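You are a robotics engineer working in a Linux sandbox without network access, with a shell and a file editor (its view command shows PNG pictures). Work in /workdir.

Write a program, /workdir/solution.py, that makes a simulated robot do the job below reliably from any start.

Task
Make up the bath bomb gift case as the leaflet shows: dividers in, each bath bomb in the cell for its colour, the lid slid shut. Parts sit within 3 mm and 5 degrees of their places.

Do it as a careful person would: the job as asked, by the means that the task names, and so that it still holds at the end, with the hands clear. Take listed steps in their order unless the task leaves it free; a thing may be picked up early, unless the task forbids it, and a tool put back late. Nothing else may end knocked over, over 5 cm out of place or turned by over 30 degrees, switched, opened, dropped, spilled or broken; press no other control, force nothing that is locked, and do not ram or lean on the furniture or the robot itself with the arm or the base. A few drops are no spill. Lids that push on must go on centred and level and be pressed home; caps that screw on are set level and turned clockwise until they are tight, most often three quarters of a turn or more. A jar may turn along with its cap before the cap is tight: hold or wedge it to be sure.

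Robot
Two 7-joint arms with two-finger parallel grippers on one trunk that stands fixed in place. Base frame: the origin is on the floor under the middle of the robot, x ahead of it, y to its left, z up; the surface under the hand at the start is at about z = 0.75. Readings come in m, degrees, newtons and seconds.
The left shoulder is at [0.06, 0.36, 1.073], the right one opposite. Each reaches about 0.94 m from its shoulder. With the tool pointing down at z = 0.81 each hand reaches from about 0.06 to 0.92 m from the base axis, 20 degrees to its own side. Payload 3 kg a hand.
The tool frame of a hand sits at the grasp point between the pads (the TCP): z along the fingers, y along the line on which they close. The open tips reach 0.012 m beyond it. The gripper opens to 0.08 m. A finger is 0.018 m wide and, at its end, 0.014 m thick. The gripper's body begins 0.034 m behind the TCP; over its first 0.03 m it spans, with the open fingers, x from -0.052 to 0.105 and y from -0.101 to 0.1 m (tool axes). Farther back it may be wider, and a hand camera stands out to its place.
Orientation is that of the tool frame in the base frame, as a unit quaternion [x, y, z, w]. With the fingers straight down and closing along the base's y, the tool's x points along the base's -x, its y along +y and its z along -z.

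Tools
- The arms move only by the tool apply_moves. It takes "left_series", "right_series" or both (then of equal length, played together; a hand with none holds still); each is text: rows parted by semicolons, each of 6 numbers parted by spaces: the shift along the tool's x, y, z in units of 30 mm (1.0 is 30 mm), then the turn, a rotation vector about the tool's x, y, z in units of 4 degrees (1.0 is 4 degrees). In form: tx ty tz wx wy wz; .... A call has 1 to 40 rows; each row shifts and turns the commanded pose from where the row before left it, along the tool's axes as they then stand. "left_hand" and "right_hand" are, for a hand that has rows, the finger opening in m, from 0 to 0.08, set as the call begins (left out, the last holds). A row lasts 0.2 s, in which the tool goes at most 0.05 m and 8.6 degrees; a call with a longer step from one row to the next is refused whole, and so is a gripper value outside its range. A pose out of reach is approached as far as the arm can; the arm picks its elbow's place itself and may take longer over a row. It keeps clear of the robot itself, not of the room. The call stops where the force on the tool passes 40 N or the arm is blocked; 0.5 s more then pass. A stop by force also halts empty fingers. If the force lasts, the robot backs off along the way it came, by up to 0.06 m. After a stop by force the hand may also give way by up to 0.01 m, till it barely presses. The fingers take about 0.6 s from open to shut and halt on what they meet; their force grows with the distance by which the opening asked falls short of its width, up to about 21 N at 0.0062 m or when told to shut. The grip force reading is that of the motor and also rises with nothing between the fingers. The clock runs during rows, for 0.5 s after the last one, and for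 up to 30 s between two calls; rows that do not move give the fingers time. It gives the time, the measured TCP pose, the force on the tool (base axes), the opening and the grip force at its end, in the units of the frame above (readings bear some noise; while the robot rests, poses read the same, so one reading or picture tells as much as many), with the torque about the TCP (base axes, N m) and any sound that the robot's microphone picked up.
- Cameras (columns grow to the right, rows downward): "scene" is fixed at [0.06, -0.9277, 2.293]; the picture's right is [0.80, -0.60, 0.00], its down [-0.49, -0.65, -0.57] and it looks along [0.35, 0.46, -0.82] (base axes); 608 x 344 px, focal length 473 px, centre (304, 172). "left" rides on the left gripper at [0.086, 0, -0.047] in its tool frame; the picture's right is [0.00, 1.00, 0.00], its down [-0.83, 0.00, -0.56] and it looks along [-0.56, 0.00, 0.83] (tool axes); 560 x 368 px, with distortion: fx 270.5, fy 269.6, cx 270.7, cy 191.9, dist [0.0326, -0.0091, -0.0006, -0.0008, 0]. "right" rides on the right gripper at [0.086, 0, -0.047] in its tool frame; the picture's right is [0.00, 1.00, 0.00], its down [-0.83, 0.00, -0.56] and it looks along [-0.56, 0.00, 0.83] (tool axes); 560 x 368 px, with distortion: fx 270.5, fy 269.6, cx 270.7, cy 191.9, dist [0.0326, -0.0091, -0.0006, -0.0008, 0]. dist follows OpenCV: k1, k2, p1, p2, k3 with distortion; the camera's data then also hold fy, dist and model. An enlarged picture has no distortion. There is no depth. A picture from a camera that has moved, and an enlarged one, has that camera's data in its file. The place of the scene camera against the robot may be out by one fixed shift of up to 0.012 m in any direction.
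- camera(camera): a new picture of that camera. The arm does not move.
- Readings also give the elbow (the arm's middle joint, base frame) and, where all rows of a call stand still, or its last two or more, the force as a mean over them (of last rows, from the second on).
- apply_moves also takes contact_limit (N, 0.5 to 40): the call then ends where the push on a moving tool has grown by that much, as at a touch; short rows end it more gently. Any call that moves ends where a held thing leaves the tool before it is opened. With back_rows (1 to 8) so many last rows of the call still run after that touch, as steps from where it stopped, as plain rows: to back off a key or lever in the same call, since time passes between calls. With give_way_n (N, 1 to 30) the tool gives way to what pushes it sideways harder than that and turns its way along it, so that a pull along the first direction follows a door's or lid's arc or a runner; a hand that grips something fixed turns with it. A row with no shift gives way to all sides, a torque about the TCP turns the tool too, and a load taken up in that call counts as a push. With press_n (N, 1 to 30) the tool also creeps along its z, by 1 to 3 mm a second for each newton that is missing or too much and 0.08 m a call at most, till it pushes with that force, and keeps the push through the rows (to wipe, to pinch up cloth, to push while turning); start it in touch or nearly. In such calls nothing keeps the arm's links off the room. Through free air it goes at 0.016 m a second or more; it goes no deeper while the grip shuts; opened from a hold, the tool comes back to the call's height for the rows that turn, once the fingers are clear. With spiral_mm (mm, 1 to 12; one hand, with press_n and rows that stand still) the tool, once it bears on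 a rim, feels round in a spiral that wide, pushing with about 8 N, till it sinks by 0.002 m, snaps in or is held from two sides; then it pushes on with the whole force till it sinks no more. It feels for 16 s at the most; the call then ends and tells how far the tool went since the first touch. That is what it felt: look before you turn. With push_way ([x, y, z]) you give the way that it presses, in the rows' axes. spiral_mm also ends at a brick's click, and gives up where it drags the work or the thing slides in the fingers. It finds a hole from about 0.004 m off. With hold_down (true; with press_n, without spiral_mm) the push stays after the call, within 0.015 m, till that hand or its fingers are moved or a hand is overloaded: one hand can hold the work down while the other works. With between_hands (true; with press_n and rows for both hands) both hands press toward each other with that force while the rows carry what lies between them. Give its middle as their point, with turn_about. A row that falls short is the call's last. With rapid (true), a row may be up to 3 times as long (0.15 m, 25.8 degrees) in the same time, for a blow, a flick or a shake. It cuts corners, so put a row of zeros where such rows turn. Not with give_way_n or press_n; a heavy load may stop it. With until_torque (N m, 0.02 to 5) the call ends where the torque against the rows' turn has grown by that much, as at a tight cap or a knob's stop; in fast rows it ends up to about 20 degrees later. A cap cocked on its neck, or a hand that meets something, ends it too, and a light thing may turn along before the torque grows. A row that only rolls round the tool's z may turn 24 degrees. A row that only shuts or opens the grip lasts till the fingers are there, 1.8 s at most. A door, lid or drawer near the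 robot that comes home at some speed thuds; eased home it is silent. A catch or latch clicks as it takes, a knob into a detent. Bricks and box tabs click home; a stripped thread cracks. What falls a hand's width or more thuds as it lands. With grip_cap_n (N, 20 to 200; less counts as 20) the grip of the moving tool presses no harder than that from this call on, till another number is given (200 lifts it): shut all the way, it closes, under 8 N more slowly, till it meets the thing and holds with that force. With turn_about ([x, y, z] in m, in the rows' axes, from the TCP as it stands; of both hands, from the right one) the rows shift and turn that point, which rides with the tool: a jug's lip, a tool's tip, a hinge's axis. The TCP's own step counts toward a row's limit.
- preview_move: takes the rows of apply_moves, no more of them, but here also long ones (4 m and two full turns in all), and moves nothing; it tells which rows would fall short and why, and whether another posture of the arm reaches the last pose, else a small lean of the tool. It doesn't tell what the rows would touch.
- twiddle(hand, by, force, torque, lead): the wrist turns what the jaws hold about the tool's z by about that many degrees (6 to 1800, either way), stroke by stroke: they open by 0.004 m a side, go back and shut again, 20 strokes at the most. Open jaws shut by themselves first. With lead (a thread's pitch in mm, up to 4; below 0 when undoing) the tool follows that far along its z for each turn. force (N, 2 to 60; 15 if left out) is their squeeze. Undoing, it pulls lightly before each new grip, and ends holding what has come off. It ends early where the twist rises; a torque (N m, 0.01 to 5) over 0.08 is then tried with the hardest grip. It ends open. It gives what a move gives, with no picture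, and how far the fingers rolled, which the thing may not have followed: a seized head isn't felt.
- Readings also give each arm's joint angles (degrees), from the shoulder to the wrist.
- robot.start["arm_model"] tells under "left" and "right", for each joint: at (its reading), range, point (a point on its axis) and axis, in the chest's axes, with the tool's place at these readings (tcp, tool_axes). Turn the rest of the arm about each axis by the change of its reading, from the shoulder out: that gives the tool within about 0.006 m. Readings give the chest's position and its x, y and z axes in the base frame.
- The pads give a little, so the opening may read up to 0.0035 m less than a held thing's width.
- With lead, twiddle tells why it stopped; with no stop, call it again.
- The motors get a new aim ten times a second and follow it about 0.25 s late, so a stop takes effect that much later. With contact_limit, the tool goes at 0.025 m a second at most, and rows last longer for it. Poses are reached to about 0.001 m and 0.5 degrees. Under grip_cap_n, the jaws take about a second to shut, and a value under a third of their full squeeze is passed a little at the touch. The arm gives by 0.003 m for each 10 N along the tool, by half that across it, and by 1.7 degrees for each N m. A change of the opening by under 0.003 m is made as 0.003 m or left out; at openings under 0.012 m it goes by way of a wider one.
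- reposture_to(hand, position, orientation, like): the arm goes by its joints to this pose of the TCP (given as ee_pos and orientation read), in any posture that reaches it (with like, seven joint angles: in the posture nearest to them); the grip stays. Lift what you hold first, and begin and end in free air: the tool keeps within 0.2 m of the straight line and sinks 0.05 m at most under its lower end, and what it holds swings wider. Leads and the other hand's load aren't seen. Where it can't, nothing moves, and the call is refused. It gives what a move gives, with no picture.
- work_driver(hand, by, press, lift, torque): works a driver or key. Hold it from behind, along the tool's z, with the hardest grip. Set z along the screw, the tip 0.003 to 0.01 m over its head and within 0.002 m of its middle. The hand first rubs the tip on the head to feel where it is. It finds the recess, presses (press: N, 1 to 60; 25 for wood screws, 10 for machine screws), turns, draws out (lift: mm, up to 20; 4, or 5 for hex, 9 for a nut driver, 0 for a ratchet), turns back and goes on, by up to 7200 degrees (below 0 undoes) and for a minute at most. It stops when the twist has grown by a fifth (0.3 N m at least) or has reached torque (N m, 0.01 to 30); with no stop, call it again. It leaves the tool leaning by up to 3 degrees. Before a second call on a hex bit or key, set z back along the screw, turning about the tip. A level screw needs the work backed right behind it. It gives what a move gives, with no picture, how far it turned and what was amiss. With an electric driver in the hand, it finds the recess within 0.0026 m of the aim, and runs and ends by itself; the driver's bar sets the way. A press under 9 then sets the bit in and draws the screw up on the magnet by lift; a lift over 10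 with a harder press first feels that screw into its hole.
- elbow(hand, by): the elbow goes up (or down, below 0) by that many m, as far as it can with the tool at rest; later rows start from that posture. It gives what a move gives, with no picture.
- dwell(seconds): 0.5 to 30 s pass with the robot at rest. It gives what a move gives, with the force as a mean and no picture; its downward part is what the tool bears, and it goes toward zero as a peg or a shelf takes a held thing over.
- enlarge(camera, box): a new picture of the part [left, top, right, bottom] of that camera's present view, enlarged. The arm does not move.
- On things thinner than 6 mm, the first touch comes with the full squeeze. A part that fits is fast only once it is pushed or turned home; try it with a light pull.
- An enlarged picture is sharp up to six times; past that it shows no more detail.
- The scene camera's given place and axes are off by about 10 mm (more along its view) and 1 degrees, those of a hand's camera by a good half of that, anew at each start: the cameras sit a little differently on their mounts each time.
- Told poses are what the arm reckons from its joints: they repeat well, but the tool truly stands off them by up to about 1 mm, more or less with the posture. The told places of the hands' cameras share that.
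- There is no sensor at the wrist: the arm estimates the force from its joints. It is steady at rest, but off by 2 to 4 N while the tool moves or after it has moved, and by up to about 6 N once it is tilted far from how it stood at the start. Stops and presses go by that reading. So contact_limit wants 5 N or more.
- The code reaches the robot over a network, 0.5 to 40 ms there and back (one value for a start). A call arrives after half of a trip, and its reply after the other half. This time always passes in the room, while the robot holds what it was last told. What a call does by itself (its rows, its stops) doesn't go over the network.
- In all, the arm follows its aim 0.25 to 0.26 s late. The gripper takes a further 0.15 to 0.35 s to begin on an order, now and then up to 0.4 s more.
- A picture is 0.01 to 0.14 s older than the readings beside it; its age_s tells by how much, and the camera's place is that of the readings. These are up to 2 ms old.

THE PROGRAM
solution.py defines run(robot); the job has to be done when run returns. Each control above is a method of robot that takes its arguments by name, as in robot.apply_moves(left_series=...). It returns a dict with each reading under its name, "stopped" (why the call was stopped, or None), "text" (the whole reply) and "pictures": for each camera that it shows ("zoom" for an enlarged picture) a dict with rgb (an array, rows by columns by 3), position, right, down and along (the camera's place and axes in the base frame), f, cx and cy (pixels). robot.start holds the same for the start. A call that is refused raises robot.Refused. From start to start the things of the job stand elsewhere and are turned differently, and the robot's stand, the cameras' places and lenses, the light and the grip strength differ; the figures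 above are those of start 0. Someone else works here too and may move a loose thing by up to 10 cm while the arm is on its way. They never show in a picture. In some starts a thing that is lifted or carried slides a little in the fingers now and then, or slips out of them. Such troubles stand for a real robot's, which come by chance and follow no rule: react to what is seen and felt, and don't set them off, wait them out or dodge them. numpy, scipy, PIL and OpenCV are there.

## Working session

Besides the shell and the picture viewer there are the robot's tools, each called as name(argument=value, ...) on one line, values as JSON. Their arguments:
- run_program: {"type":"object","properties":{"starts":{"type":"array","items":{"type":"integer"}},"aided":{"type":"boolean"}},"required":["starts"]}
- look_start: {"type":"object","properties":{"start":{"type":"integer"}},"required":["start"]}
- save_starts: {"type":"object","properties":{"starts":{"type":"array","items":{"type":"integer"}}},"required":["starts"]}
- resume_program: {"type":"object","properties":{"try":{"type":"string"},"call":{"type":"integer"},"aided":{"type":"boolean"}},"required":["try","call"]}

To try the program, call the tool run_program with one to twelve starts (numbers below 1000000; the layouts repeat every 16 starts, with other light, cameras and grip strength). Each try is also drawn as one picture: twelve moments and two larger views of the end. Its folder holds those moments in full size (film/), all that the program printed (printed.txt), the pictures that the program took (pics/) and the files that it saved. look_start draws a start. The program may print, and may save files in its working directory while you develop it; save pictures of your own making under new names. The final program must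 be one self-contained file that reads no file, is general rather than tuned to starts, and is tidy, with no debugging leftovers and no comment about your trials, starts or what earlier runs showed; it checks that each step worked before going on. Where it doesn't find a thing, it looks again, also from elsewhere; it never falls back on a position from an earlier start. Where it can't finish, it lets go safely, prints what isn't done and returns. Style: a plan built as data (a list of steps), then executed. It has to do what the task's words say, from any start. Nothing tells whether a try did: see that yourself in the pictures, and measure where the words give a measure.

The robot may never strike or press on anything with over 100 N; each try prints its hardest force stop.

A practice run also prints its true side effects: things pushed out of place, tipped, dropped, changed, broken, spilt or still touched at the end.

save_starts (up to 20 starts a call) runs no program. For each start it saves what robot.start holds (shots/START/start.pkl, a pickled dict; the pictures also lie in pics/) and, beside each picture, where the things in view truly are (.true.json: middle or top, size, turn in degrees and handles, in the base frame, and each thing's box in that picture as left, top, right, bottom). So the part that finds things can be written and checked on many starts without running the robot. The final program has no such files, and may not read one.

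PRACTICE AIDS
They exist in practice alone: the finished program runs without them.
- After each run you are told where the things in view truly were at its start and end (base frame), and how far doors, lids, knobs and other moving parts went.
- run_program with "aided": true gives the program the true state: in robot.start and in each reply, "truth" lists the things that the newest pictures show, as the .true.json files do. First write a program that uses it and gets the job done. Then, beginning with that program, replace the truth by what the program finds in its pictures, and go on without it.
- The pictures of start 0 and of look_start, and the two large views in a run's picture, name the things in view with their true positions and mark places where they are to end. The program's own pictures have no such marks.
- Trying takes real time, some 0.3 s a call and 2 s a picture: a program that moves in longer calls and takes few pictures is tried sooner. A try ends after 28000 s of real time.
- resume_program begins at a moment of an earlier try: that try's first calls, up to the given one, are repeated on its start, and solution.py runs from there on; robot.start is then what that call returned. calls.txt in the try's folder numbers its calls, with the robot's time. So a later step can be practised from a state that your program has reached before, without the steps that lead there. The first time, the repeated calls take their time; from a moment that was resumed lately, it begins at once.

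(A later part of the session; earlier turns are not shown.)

```bash
cd /workdir; cat dev/check48.py | head -60; ls runs/062_start518; cat runs/062_start518/printed.txt
```

```text
import numpy as np
# case x,y,turn | long,short,long,short (x,y,z,turn) | bombs colour,x,y | lid x,y,z,turn
D={
400:((675,-114,-90),[(647,-114,-90),(675,-82,0),(704,-114,-90),(675,-145,0)],[('p',732,-115),('p',619,-52),('y',618,-114),('b',675,-114),('y',675,-51),('p',676,-178),('b',732,-51),('b',619,-176),('y',731,-177)],(675,-113,-90)),
401:((613,92,-90),[(585,92,-90),(613,124,0),(641,92,-90),(613,61,0)],[('p',669,93),('p',557,155),('y',670,31),('b',613,93),('y',612,155),('p',613,29),('b',669,155),('b',557,29),('y',556,92)],(612,94,-90)),
402:((671,16,-90),[(643,16,-90),(670,47,0),(699,16,-90),(671,-15,0)],[('p',728,16),('p',614,78),('y',615,16),('b',671,16),('y',727,-46),('p',672,-46),('b',727,79),('b',615,-46),('y',672,79)],(670,18,-90)),
403:((646,49,-89),[(618,48,-89),(646,80,1),(674,49,-89),(646,18,1)],[('p',703,50),('p',589,111),('y',703,-13),('b',646,49),('y',645,112),('p',647,-13),('b',703,112),('b',591,-14),('y',589,48)],(645,50,-89)),
404:((598,114,-88),[(570,113,-88),(597,145,2),(627,115,-88),(599,83,2)],[('p',656,116),('p',540,174),('y',596,176),('b',599,114),('y',543,111),('p',600,51),('b',653,178),('b',545,50),('y',657,53)],(599,115,-88)),
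405:((640,61,-89),[(611,60,-89),(639,92,1),(668,61,-89),(640,29,1)],[('p',696,61),('p',582,123),('y',583,60),('b',640,61),('y',639,123),('p',640,-2),('b',695,124),('b',584,-2),('y',697,-2)],(639,62,-89)),
406:((596,-42,-92),[(567,-42,-92),(597,-11,-2),(624,-43,-92),(594,-74,-2)],[('p',653,-44),('p',541,22),('y',538,-41),('b',655,19),('y',650,-107),('p',595,-105),('b',596,-43),('b',537,-103),('y',598,20)],(596,-41,-92)),
407:((632,68,-90),[(604,68,-90),(632,100,0),(660,69,-90),(632,38,0)],[('p',689,69),('p',576,131),('y',575,68),('b',633,68),('y',632,131),('p',633,7),('b',688,132),('b',576,5),('y',688,7)],(631,70,-90)),
408:((685,-10,-90),[(656,-10,-90),(685,22,0),(713,-9,-90),(685,-41,0)],[('p',741,-10),('p',627,53),('y',628,-10),('b',685,-9),('y',742,-72),('p',685,-72),('b',741,54),('b',628,-72),('y',684,54)],(685,-8,-90)),
409:((615,90,-90),[(587,90,-90),(615,121,0),(643,90,-90),(614,58,0)],[('p',672,90),('p',559,153),('y',558,90),('b',615,89),('y',615,153),('p',615,27),('b',671,152),('b',559,28),('y',672,27)],(615,91,-90)),
410:((688,-98,-89),[(659,-98,-89),(688,-67,1),(717,-98,-89),(688,-130,1)],[('p',744,-98),('p',631,-37),('y',632,-99),('b',688,-99),('y',687,-36),('p',688,-161),('b',745,-35),('b',633,-161),('y',746,-160)],(687,-97,-89)),
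411:((596,107,-83),[(568,104,-83),(592,139,7),(624,111,-83),(600,77,7)],[('p',653,114),('p',532,163),('y',541,101),('b',646,177),('y',588,170),('p',604,46),('b',596,108),('b',547,39),('y',659,53)],(595,109,-83))}
C={'p':{(1,0),(-1,1),(0,-1)},'b':{(0,0),(1,1),(-1,-1)},'y':{(0,1),(-1,0),(1,-1)}}
for s,(c,dv,bs,lid) in D.items():
    a=np.radians(c[2]+90); R=np.array([[np.cos(a),np.sin(a)],[-np.sin(a),np.cos(a)]])
    L=lambda x,y:R@(np.array([x,y])-c[:2])
    de=max(np.linalg.norm(L(*d[:2])-g) for d,g in zip(dv,[(-28.25,0),(0,31.25),(28.25,0),(0,-31.25)]))
    cells=[(k,tuple(np.round(L(x,y)/(56.5,62.5)).astype(int))) for k,x,y in bs]
    be=max(np.linalg.norm(L(x,y)-np.array(cell)*(56.5,62.5)) for (k,x,y),(_,cell) in zip(bs,cells))
    print(s,'dividers %.1f'%de,'colours',all(cell in C[k] for k,cell in cells) and len({c for _,c in cells})==9,'bombs %.1f'%be,'lid',L(*lid[:2]).round(1),'turns',max(abs((d[2]-c[2]+45)%90-45) for d in dv+[lid]))
calls.txt
film
film.png
pics
printed.txt
solution.py
fit the near long divider: the load slid in the fingers
```

View /workdir/runs/062_start518/film.png

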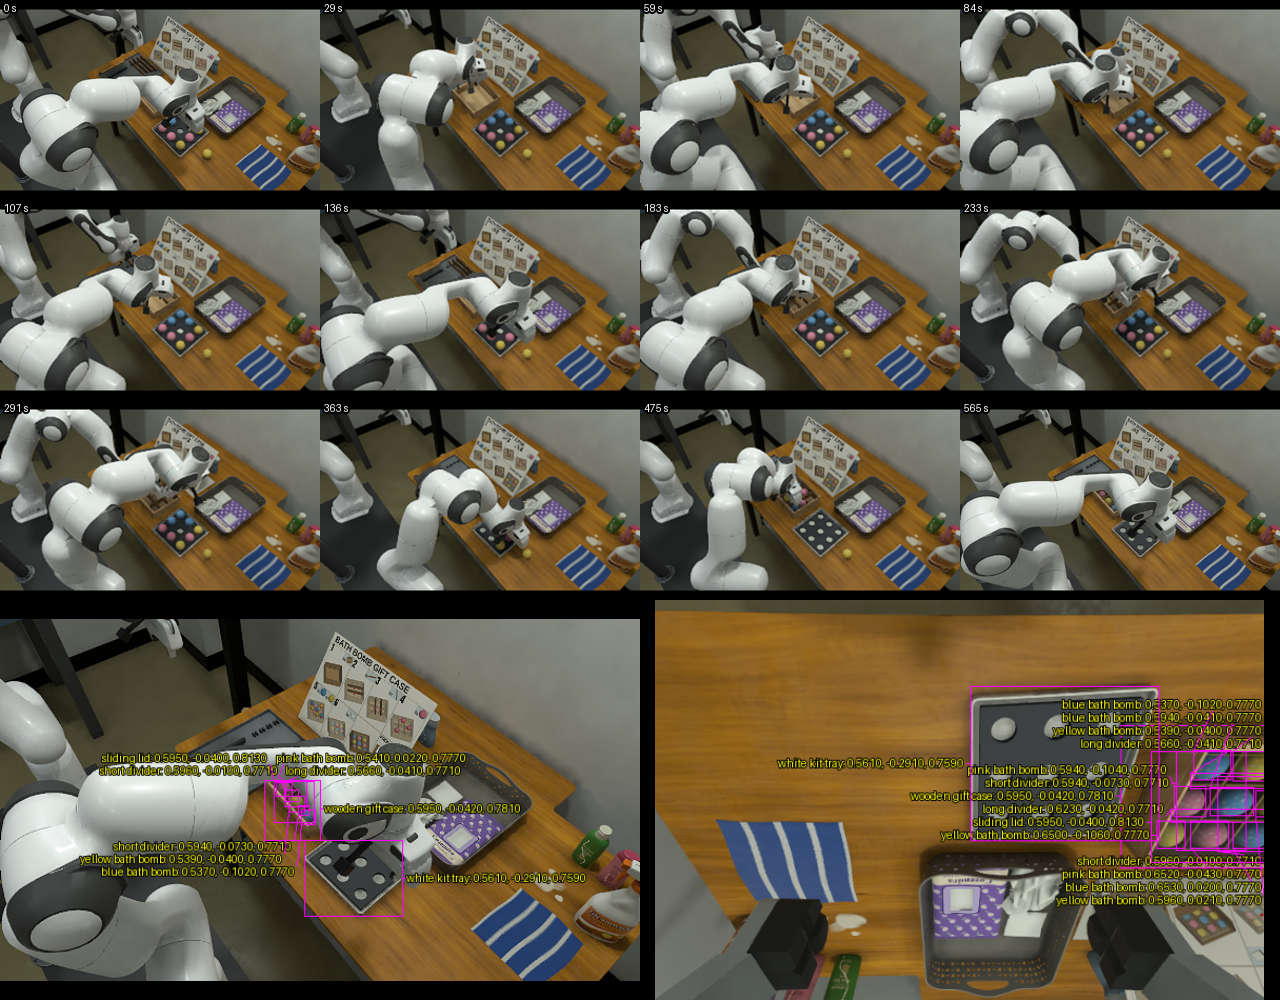

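```bash
cd /workdir; cat > dev/check62.py <<'E'
import numpy as np
D={
512:((676,-114,-90),[(648,-115,-90),(676,-83,0),(705,-114,-90),(676,-145,0)],[('p',733,-114),('p',620,-53),('y',619,-114),('b',677,-114),('y',676,-51),('p',676,-177),('b',732,-52),('b',620,-177),('y',733,-176)],(676,-113,-90)),
513:((611,92,-90),[(583,93,-90),(612,124,0),(639,92,-90),(611,61,0)],[('p',668,92),('p',555,155),('y',667,29),('b',613,93),('y',612,155),('p',611,30),('b',668,154),('b',555,31),('y',554,94)],(611,94,-90)),
514:((668,15,-89),[(640,14,-89),(667,46,1),(696,15,-89),(668,-17,1)],[('p',725,15),('p',611,77),('y',613,14),('b',668,14),('y',725,-47),('p',669,-47),('b',723,78),('b',612,-49),('y',668,77)],(667,16,-89)),
515:((646,50,-89),[(618,50,-89),(646,82,1),(674,51,-89),(647,19,1)],[('p',705,51),('p',589,112),('y',703,-12),('b',647,50),('y',646,113),('p',647,-12),('b',702,113),('b',591,-14),('y',590,49)],(646,52,-89)),
516:((618,111,-90),[(589,111,-90),(617,142,0),(646,111,-90),(618,80,0)],[('p',674,111),('p',561,173),('y',617,174),('b',618,112),('y',562,111),('p',617,48),('b',674,174),('b',562,48),('y',675,48)],(618,113,-90)),
517:((638,61,-89),[(610,60,-89),(638,92,1),(667,61,-89),(639,30,1)],[('p',695,61),('p',580,124),('y',581,60),('b',637,61),('y',636,124),('p',638,-2),('b',694,124),('b',581,-2),('y',696,-1)],(638,62,-89)),
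518:((595,-42,-91),[(566,-41,-91),(596,-10,-1),(623,-42,-91),(594,-73,-1)],[('p',652,-43),('p',541,22),('y',539,-40),('b',653,20),('y',650,-106),('p',594,-104),('b',594,-41),('b',537,-102),('y',596,21)],(595,-40,-91)),
519:((633,70,-90),[(605,70,-90),(633,101,0),(661,70,-90),(633,39,0)],[('p',690,70),('p',577,132),('y',576,70),('b',634,71),('y',633,134),('p',633,8),('b',690,133),('b',577,8),('y',690,8)],(633,71,-90)),
520:((670,13,-90),[(642,14,-90),(670,45,0),(698,13,-90),(670,-18,0)],[('p',727,13),('p',613,76),('y',670,76),('b',671,14),('y',728,-49),('p',670,-49),('b',726,76),('b',614,-50),('y',613,13)],(670,15,-90)),
521:((639,89,-90),[(611,89,-90),(639,121,0),(667,89,-90),(639,58,0)],[('p',696,90),('p',583,152),('y',582,89),('b',639,89),('y',639,152),('p',639,26),('b',695,152),('b',582,27),('y',697,27)],(639,90,-90)),
522:((686,-96,-90),[(658,-96,-90),(685,-65,0),(714,-96,-90),(686,-127,0)],[('p',743,-96),('p',629,-33),('y',630,-95),('b',686,-95),('y',687,-33),('p',687,-159),('b',743,-33),('b',630,-158),('y',743,-157)],(685,-94,-90)),
523:((596,107,-83),[(568,104,-83),(592,139,7),(624,111,-83),(600,76,7)],[('p',652,114),('p',533,163),('y',540,101),('b',646,177),('y',589,169),('p',604,46),('b',597,107),('b',547,38),('y',659,53)],(596,109,-83))}
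exec("C="+open('/workdir/dev/check48.py').read().split("\nC=")[1])
E
python3 dev/check62.py; cmp solution.py runs/062_start518/solution.py && echo same
```

```text
512 dividers 1.0 colours True bombs 1.6 lid [0. 1.] turns 0
513 dividers 1.2 colours True bombs 2.2 lid [0. 2.] turns 0
514 dividers 0.9 colours True bombs 1.5 lid [-1.  1.] turns 0
515 dividers 0.9 colours True bombs 2.5 lid [0. 2.] turns 0
516 dividers 1.0 colours True bombs 1.1 lid [0. 2.] turns 0
517 dividers 0.9 colours True bombs 1.7 lid [0. 1.] turns 0
518 dividers 0.9 colours True bombs 1.6 lid [-0.  2.] turns 0
519 dividers 0.2 colours True bombs 1.5 lid [0. 1.] turns 0
520 dividers 1.0 colours True bombs 1.6 lid [0. 2.] turns 0
521 dividers 0.8 colours True bombs 1.6 lid [0. 1.] turns 0
522 dividers 1.0 colours True bombs 1.6 lid [-1.  2.] turns 0
523 dividers 1.0 colours True bombs 1.9 lid [0.2 2. ] turns 0
same
```

run_program(starts=[524,525,526,527,538,543])

```text
start 524: the program ran to its end; ended at 547 s after 423 calls; force stops 0; side effects: none; picture: runs/063_start524/film.png
truly, at the start (base frame, m): wooden gift case middle [0.707, 0.049, 0.781], turned -93.0 degrees; long divider middle [0.769, 0.315, 0.77], turned -90.0 degrees; short divider middle [0.825, 0.315, 0.77], turned -90.0 degrees; long divider middle [0.741, 0.315, 0.77], turned -90.0 degrees; short divider middle [0.797, 0.315, 0.77], turned -90.0 degrees; pink bath bomb middle [0.587, -0.125, 0.78], turned -90.0 degrees; pink bath bomb middle [0.587, -0.191, 0.78], turned -90.0 degrees; yellow bath bomb middle [0.587, -0.257, 0.78], turned -90.0 degrees; blue bath bomb middle [0.653, -0.125, 0.78], turned -90.0 degrees; yellow bath bomb middle [0.718, -0.37, 0.772], turned 145.0 degrees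; pink bath bomb middle [0.619, -0.344, 0.772], turned 100.0 degrees; blue bath bomb middle [0.719, -0.125, 0.78], turned -90.0 degrees; blue bath bomb middle [0.719, -0.191, 0.78], turned -90.0 degrees; yellow bath bomb middle [0.719, -0.257, 0.78], turned -90.0 degrees; sliding lid middle [0.625, 0.317, 0.782], turned -90.0 degrees; grey kit tray middle [0.685, 0.315, 0.761], turned -90.0 degrees
truly, at the end (base frame, m): wooden gift case middle [0.649, 0.049, 0.781], turned -88.0 degrees; long divider middle [0.62, 0.048, 0.771], turned -88.0 degrees; short divider middle [0.647, 0.08, 0.771], turned 2.0 degrees; long divider middle [0.677, 0.05, 0.771], turned -88.0 degrees; short divider middle [0.65, 0.018, 0.771], turned 2.0 degrees; pink bath bomb middle [0.705, 0.051, 0.777], turned -137.0 degrees; pink bath bomb middle [0.59, 0.109, 0.777], turned -58.0 degrees; yellow bath bomb middle [0.647, 0.112, 0.777], turned -88.0 degrees; blue bath bomb middle [0.649, 0.049, 0.777], turned -87.0 degrees; yellow bath bomb middle [0.707, -0.01, 0.777], turned 147.0 degrees; pink bath bomb middle [0.65, -0.013, 0.777], turned 102.0 degrees; blue bath bomb middle [0.704, 0.114, 0.777], turned -158.0 degrees; blue bath bomb middle [0.594, -0.015, 0.777], turned -63.0 degrees; yellow bath bomb middle [0.592, 0.047, 0.777], turned -88.0 degrees; sliding lid middle [0.648, 0.05, 0.813], turned -88.0 degrees; grey kit tray middle [0.648, 0.314, 0.761], turned -89.0 degrees

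start 525: the program ran to its end; ended at 498 s after 377 calls; force stops 0; side effects: none; picture: runs/063_start525/film.png
truly, at the start (base frame, m): wooden gift case middle [0.59, 0.109, 0.781], turned -89.0 degrees; long divider middle [0.665, 0.368, 0.77], turned -89.0 degrees; short divider middle [0.721, 0.369, 0.77], turned -89.0 degrees; long divider middle [0.637, 0.367, 0.77], turned -89.0 degrees; short divider middle [0.693, 0.368, 0.77], turned -89.0 degrees; pink bath bomb middle [0.478, -0.07, 0.78], turned -88.0 degrees; pink bath bomb middle [0.48, -0.136, 0.78], turned -88.0 degrees; yellow bath bomb middle [0.482, -0.202, 0.78], turned -88.0 degrees; blue bath bomb middle [0.544, -0.068, 0.78], turned -88.0 degrees; yellow bath bomb middle [0.511, -0.302, 0.772], turned -73.0 degrees; pink bath bomb middle [0.548, -0.2, 0.78], turned -88.0 degrees; blue bath bomb middle [0.61, -0.066, 0.78], turned -88.0 degrees; blue bath bomb middle [0.612, -0.132, 0.78], turned -88.0 degrees; yellow bath bomb middle [0.608, -0.318, 0.772], turned -43.0 degrees; sliding lid middle [0.521, 0.367, 0.782], turned -89.0 degrees; white kit tray middle [0.546, -0.134, 0.759], turned -88.0 degrees
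truly, at the end (base frame, m): wooden gift case middle [0.59, 0.109, 0.781], turned -89.0 degrees; long divider middle [0.562, 0.109, 0.771], turned -89.0 degrees; short divider middle [0.59, 0.14, 0.771], turned 1.0 degrees; long divider middle [0.619, 0.109, 0.771], turned -89.0 degrees; short divider middle [0.59, 0.078, 0.771], turned 1.0 degrees; pink bath bomb middle [0.647, 0.11, 0.777], turned -118.0 degrees; pink bath bomb middle [0.533, 0.172, 0.777], turned -58.0 degrees; yellow bath bomb middle [0.59, 0.17, 0.777], turned -87.0 degrees; blue bath bomb middle [0.646, 0.172, 0.777], turned -88.0 degrees; yellow bath bomb middle [0.533, 0.108, 0.777], turned -72.0 degrees; pink bath bomb middle [0.591, 0.046, 0.777], turned -88.0 degrees; blue bath bomb middle [0.59, 0.109, 0.777], turned -62.0 degrees; blue bath bomb middle [0.534, 0.046, 0.777], turned -88.0 degrees; yellow bath bomb middle [0.648, 0.047, 0.777], turned -42.0 degrees; sliding lid middle [0.59, 0.11, 0.813], turned -89.0 degrees; grey kit tray middle [0.547, 0.365, 0.761], turned -88.0 degrees

start 526: the program ran to its end; ended at 519 s after 396 calls; force stops 0; side effects: none; picture: runs/063_start526/film.png
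truly, at the start (base frame, m): wooden gift case middle [0.732, -0.101, 0.781], turned -98.0 degrees; long divider middle [0.766, 0.183, 0.77], turned -88.0 degrees; short divider middle [0.822, 0.184, 0.77], turned -88.0 degrees; long divider middle [0.738, 0.182, 0.77], turned -88.0 degrees; short divider middle [0.794, 0.183, 0.77], turned -88.0 degrees; pink bath bomb middle [0.565, -0.306, 0.78], turned -92.0 degrees; pink bath bomb middle [0.562, -0.372, 0.78], turned -92.0 degrees; yellow bath bomb middle [0.56, -0.438, 0.78], turned -92.0 degrees; blue bath bomb middle [0.631, -0.309, 0.78], turned -92.0 degrees; yellow bath bomb middle [0.667, -0.571, 0.772], turned -166.0 degrees; pink bath bomb middle [0.626, -0.44, 0.78], turned -92.0 degrees; blue bath bomb middle [0.697, -0.311, 0.78], turned -92.0 degrees; blue bath bomb middle [0.694, -0.377, 0.78], turned -92.0 degrees; yellow bath bomb middle [0.692, -0.443, 0.78], turned -92.0 degrees; sliding lid middle [0.622, 0.181, 0.782], turned -88.0 degrees; white kit tray middle [0.628, -0.374, 0.759], turned -92.0 degrees
truly, at the end (base frame, m): wooden gift case middle [0.685, -0.102, 0.781], turned -90.0 degrees; long divider middle [0.657, -0.102, 0.771], turned -90.0 degrees; short divider middle [0.685, -0.071, 0.771], turned 0.0 degrees; long divider middle [0.714, -0.102, 0.771], turned -90.0 degrees; short divider middle [0.685, -0.133, 0.771], turned 0.0 degrees; pink bath bomb middle [0.743, -0.103, 0.777], turned -123.0 degrees; pink bath bomb middle [0.628, -0.039, 0.777], turned -127.0 degrees; yellow bath bomb middle [0.629, -0.103, 0.777], turned -92.0 degrees; blue bath bomb middle [0.742, -0.04, 0.777], turned -92.0 degrees; yellow bath bomb middle [0.743, -0.164, 0.777], turned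 -167.0 degrees; pink bath bomb middle [0.685, -0.165, 0.777], turned -97.0 degrees; blue bath bomb middle [0.685, -0.103, 0.777], turned -122.0 degrees; blue bath bomb middle [0.629, -0.164, 0.777], turned -118.0 degrees; yellow bath bomb middle [0.685, -0.04, 0.777], turned -92.0 degrees; sliding lid middle [0.685, -0.101, 0.813], turned -90.0 degrees; white kit tray middle [0.628, -0.375, 0.759], turned -92.0 degrees

start 527: the program ran to its end; ended at 590 s after 441 calls; force stops 0; side effects: none; picture: runs/063_start527/film.png
truly, at the start (base frame, m): wooden gift case middle [0.71, -0.096, 0.781], turned -93.0 degrees; long divider middle [0.768, 0.198, 0.77], turned -87.0 degrees; short divider middle [0.824, 0.201, 0.77], turned -87.0 degrees; long divider middle [0.74, 0.196, 0.77], turned -87.0 degrees; short divider middle [0.796, 0.199, 0.77], turned -87.0 degrees; pink bath bomb middle [0.562, -0.279, 0.78], turned -86.0 degrees; pink bath bomb middle [0.567, -0.345, 0.78], turned -86.0 degrees; yellow bath bomb middle [0.572, -0.41, 0.78], turned -86.0 degrees; blue bath bomb middle [0.628, -0.274, 0.78], turned -86.0 degrees; yellow bath bomb middle [0.619, -0.503, 0.772], turned 127.0 degrees; pink bath bomb middle [0.638, -0.405, 0.78], turned -86.0 degrees; blue bath bomb middle [0.694, -0.269, 0.78], turned -86.0 degrees; blue bath bomb middle [0.699, -0.334, 0.78], turned -86.0 degrees; yellow bath bomb middle [0.749, -0.509, 0.772], turned -70.0 degrees; sliding lid middle [0.624, 0.191, 0.782], turned -87.0 degrees; grey kit tray middle [0.684, 0.193, 0.761], turned -87.0 degrees
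truly, at the end (base frame, m): wooden gift case middle [0.688, -0.096, 0.781], turned -89.0 degrees; long divider middle [0.66, -0.097, 0.771], turned -89.0 degrees; short divider middle [0.687, -0.065, 0.771], turned 1.0 degrees; long divider middle [0.716, -0.096, 0.771], turned -89.0 degrees; short divider middle [0.689, -0.127, 0.771], turned 1.0 degrees; pink bath bomb middle [0.745, -0.095, 0.777], turned -60.0 degrees; pink bath bomb middle [0.63, -0.035, 0.777], turned -50.0 degrees; yellow bath bomb middle [0.687, -0.034, 0.777], turned -84.0 degrees; blue bath bomb middle [0.744, -0.033, 0.777], turned -85.0 degrees; yellow bath bomb middle [0.632, -0.097, 0.777], turned 128.0 degrees; pink bath bomb middle [0.689, -0.159, 0.777], turned -60.0 degrees; blue bath bomb middle [0.688, -0.097, 0.777], turned -65.0 degrees; blue bath bomb middle [0.632, -0.16, 0.777], turned -85.0 degrees; yellow bath bomb middle [0.746, -0.158, 0.777], turned -69.0 degrees; sliding lid middle [0.687, -0.095, 0.813], turned -89.0 degrees; white kit tray middle [0.634, -0.332, 0.759], turned -86.0 degrees
fit the left short divider: the load slid in the fingers

start 538: the program ran to its end; ended at 562 s after 400 calls; force stops 0; side effects: none; picture: runs/063_start538/film.png
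truly, at the start (base frame, m): wooden gift case middle [0.802, -0.096, 0.781], turned -92.0 degrees; long divider middle [0.869, 0.165, 0.77], turned -90.0 degrees; short divider middle [0.925, 0.165, 0.77], turned -90.0 degrees; long divider middle [0.841, 0.165, 0.77], turned -90.0 degrees; short divider middle [0.897, 0.165, 0.77], turned -90.0 degrees; pink bath bomb middle [0.648, -0.281, 0.78], turned -89.0 degrees; pink bath bomb middle [0.649, -0.347, 0.78], turned -89.0 degrees; yellow bath bomb middle [0.651, -0.413, 0.78], turned -89.0 degrees; blue bath bomb middle [0.714, -0.28, 0.78], turned -89.0 degrees; yellow bath bomb middle [0.715, -0.346, 0.78], turned -89.0 degrees; pink bath bomb middle [0.725, -0.493, 0.772], turned -154.0 degrees; blue bath bomb middle [0.78, -0.278, 0.78], turned -89.0 degrees; blue bath bomb middle [0.781, -0.344, 0.78], turned -89.0 degrees; yellow bath bomb middle [0.849, -0.512, 0.772], turned 169.0 degrees; sliding lid middle [0.725, 0.168, 0.782], turned -90.0 degrees; grey kit tray middle [0.785, 0.165, 0.761], turned -90.0 degrees
truly, at the end (base frame, m): wooden gift case middle [0.688, -0.096, 0.781], turned -90.0 degrees; long divider middle [0.659, -0.096, 0.771], turned -90.0 degrees; short divider middle [0.688, -0.064, 0.771], turned 0.0 degrees; long divider middle [0.716, -0.096, 0.771], turned -90.0 degrees; short divider middle [0.688, -0.127, 0.771], turned 0.0 degrees; pink bath bomb middle [0.745, -0.097, 0.777], turned -63.0 degrees; pink bath bomb middle [0.631, -0.034, 0.777], turned -58.0 degrees; yellow bath bomb middle [0.632, -0.096, 0.777], turned -89.0 degrees; blue bath bomb middle [0.686, -0.096, 0.777], turned -148.0 degrees; yellow bath bomb middle [0.688, -0.034, 0.777], turned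 -88.0 degrees; pink bath bomb middle [0.688, -0.159, 0.777], turned -154.0 degrees; blue bath bomb middle [0.744, -0.033, 0.777], turned -64.0 degrees; blue bath bomb middle [0.632, -0.158, 0.777], turned -89.0 degrees; yellow bath bomb middle [0.745, -0.158, 0.777], turned 169.0 degrees; sliding lid middle [0.688, -0.094, 0.813], turned -90.0 degrees; white kit tray middle [0.716, -0.348, 0.759], turned -89.0 degrees

start 543: the program ran to its end; ended at 510 s after 390 calls; force stops 0; side effects: none; picture: runs/063_start543/film.png
truly, at the start (base frame, m): wooden gift case middle [0.71, -0.096, 0.781], turned -93.0 degrees; long divider middle [0.768, 0.198, 0.77], turned -87.0 degrees; short divider middle [0.824, 0.201, 0.77], turned -87.0 degrees; long divider middle [0.74, 0.196, 0.77], turned -87.0 degrees; short divider middle [0.796, 0.199, 0.77], turned -87.0 degrees; pink bath bomb middle [0.562, -0.279, 0.78], turned -86.0 degrees; pink bath bomb middle [0.567, -0.345, 0.78], turned -86.0 degrees; yellow bath bomb middle [0.572, -0.41, 0.78], turned -86.0 degrees; blue bath bomb middle [0.628, -0.274, 0.78], turned -86.0 degrees; yellow bath bomb middle [0.619, -0.503, 0.772], turned 127.0 degrees; pink bath bomb middle [0.638, -0.405, 0.78], turned -86.0 degrees; blue bath bomb middle [0.694, -0.269, 0.78], turned -86.0 degrees; blue bath bomb middle [0.699, -0.334, 0.78], turned -86.0 degrees; yellow bath bomb middle [0.749, -0.509, 0.772], turned -70.0 degrees; sliding lid middle [0.624, 0.191, 0.782], turned -87.0 degrees; white kit tray middle [0.633, -0.34, 0.759], turned -86.0 degrees
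truly, at the end (base frame, m): wooden gift case middle [0.69, -0.096, 0.781], turned -90.0 degrees; long divider middle [0.661, -0.096, 0.771], turned -90.0 degrees; short divider middle [0.689, -0.064, 0.771], turned 1.0 degrees; long divider middle [0.718, -0.096, 0.771], turned -89.0 degrees; short divider middle [0.689, -0.127, 0.771], turned 0.0 degrees; pink bath bomb middle [0.747, -0.095, 0.777], turned -120.0 degrees; pink bath bomb middle [0.633, -0.033, 0.777], turned -61.0 degrees; yellow bath bomb middle [0.689, -0.033, 0.777], turned -86.0 degrees; blue bath bomb middle [0.746, -0.033, 0.777], turned -131.0 degrees; yellow bath bomb middle [0.633, -0.096, 0.777], turned 127.0 degrees; pink bath bomb middle [0.691, -0.158, 0.777], turned -85.0 degrees; blue bath bomb middle [0.69, -0.096, 0.777], turned -60.0 degrees; blue bath bomb middle [0.634, -0.158, 0.777], turned -86.0 degrees; yellow bath bomb middle [0.747, -0.157, 0.777], turned -70.0 degrees; sliding lid middle [0.69, -0.094, 0.813], turned -90.0 degrees; white kit tray middle [0.632, -0.341, 0.759], turned -86.0 degrees
```

```bash
cd /workdir; cat > dev/check63.py <<'E'
import numpy as np
D={
524:((649,49,-88),[(620,48,-88),(647,80,2),(677,50,-88),(650,18,2)],[('p',705,51),('p',590,109),('y',647,112),('b',649,49),('y',707,-10),('p',650,-13),('b',704,114),('b',594,-15),('y',592,47)],(648,50,-88)),
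525:((590,109,-89),[(562,109,-89),(590,140,1),(619,109,-89),(590,78,1)],[('p',647,110),('p',533,172),('y',590,170),('b',646,172),('y',533,108),('p',591,46),('b',590,109),('b',534,46),('y',648,47)],(590,110,-89)),
526:((685,-102,-90),[(657,-102,-90),(685,-71,0),(714,-102,-90),(685,-133,0)],[('p',743,-103),('p',628,-39),('y',629,-103),('b',742,-40),('y',743,-164),('p',685,-165),('b',685,-103),('b',629,-164),('y',685,-40)],(685,-101,-90)),
527:((688,-96,-89),[(660,-97,-89),(687,-65,1),(716,-96,-89),(689,-127,1)],[('p',745,-95),('p',630,-35),('y',687,-34),('b',744,-33),('y',632,-97),('p',689,-159),('b',688,-97),('b',632,-160),('y',746,-158)],(687,-95,-89)),
538:((688,-96,-90),[(659,-96,-90),(688,-64,0),(716,-96,-90),(688,-127,0)],[('p',745,-97),('p',631,-34),('y',632,-96),('b',686,-96),('y',688,-34),('p',688,-159),('b',744,-33),('b',632,-158),('y',745,-158)],(688,-94,-90)),
543:((690,-96,-90),[(661,-96,-90),(689,-64,1),(718,-96,-89),(689,-127,0)],[('p',747,-95),('p',633,-33),('y',689,-33),('b',746,-33),('y',633,-96),('p',691,-158),('b',690,-96),('b',634,-158),('y',747,-157)],(690,-94,-90))}
exec("C="+open('/workdir/dev/check48.py').read().split("\nC=")[1])
E
python3 dev/check63.py; cmp solution.py runs/063_start543/solution.py && echo same; cat runs/06[23]*/printed.txt
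python3 - <<'E'
import glob,os
from PIL import Image
ims=[]
for d in sorted(glob.glob('/workdir/runs/06[23]_*')):
    fs=sorted(glob.glob(d+'/pics/*.png'))
    im=Image.open(fs[-1]).convert('RGB'); im.thumbnail((260,260)); ims.append(im)
W=Image.new('RGB',(260*6,260*3))
for i,im in enumerate(ims): W.paste(im,(260*(i%6),260*(i//6)))
W.save('/workdir/v/closing.png')
E
```

```text
524 dividers 0.9 colours True bombs 1.6 lid [-1.  1.] turns 0
525 dividers 0.9 colours True bombs 1.8 lid [0. 1.] turns 0
526 dividers 0.8 colours True bombs 1.8 lid [0. 1.] turns 0
527 dividers 0.6 colours True bombs 1.0 lid [-1.  1.] turns 0
538 dividers 0.8 colours True bombs 2.0 lid [0. 2.] turns 0
543 dividers 1.2 colours True bombs 1.6 lid [0. 2.] turns 1
same
calibrate the left camera: the views of the case disagree
fit the near long divider: the load slid in the fingers
fit the left short divider: the load slid in the fingers
```

View /workdir/v/closing.png

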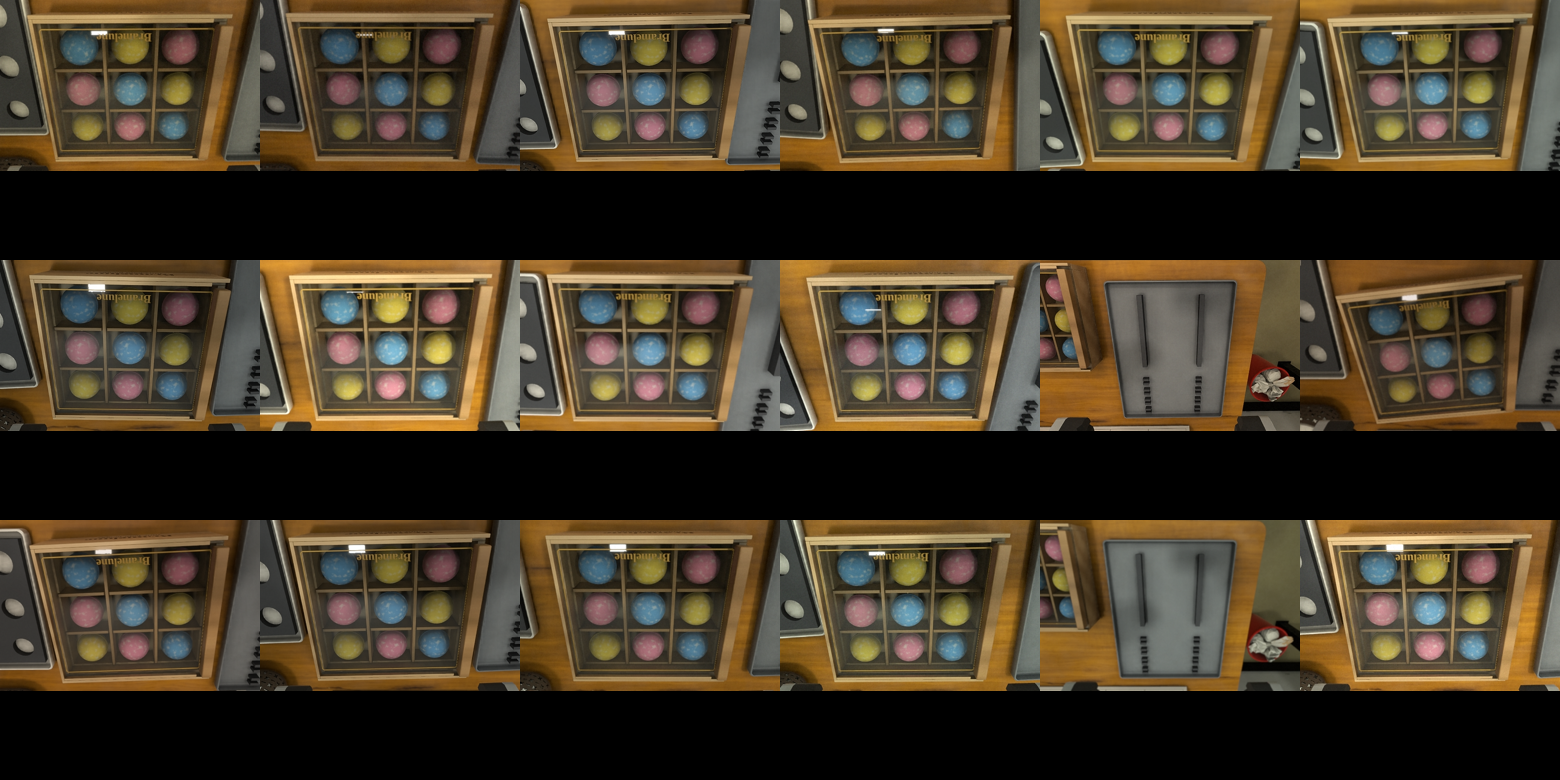

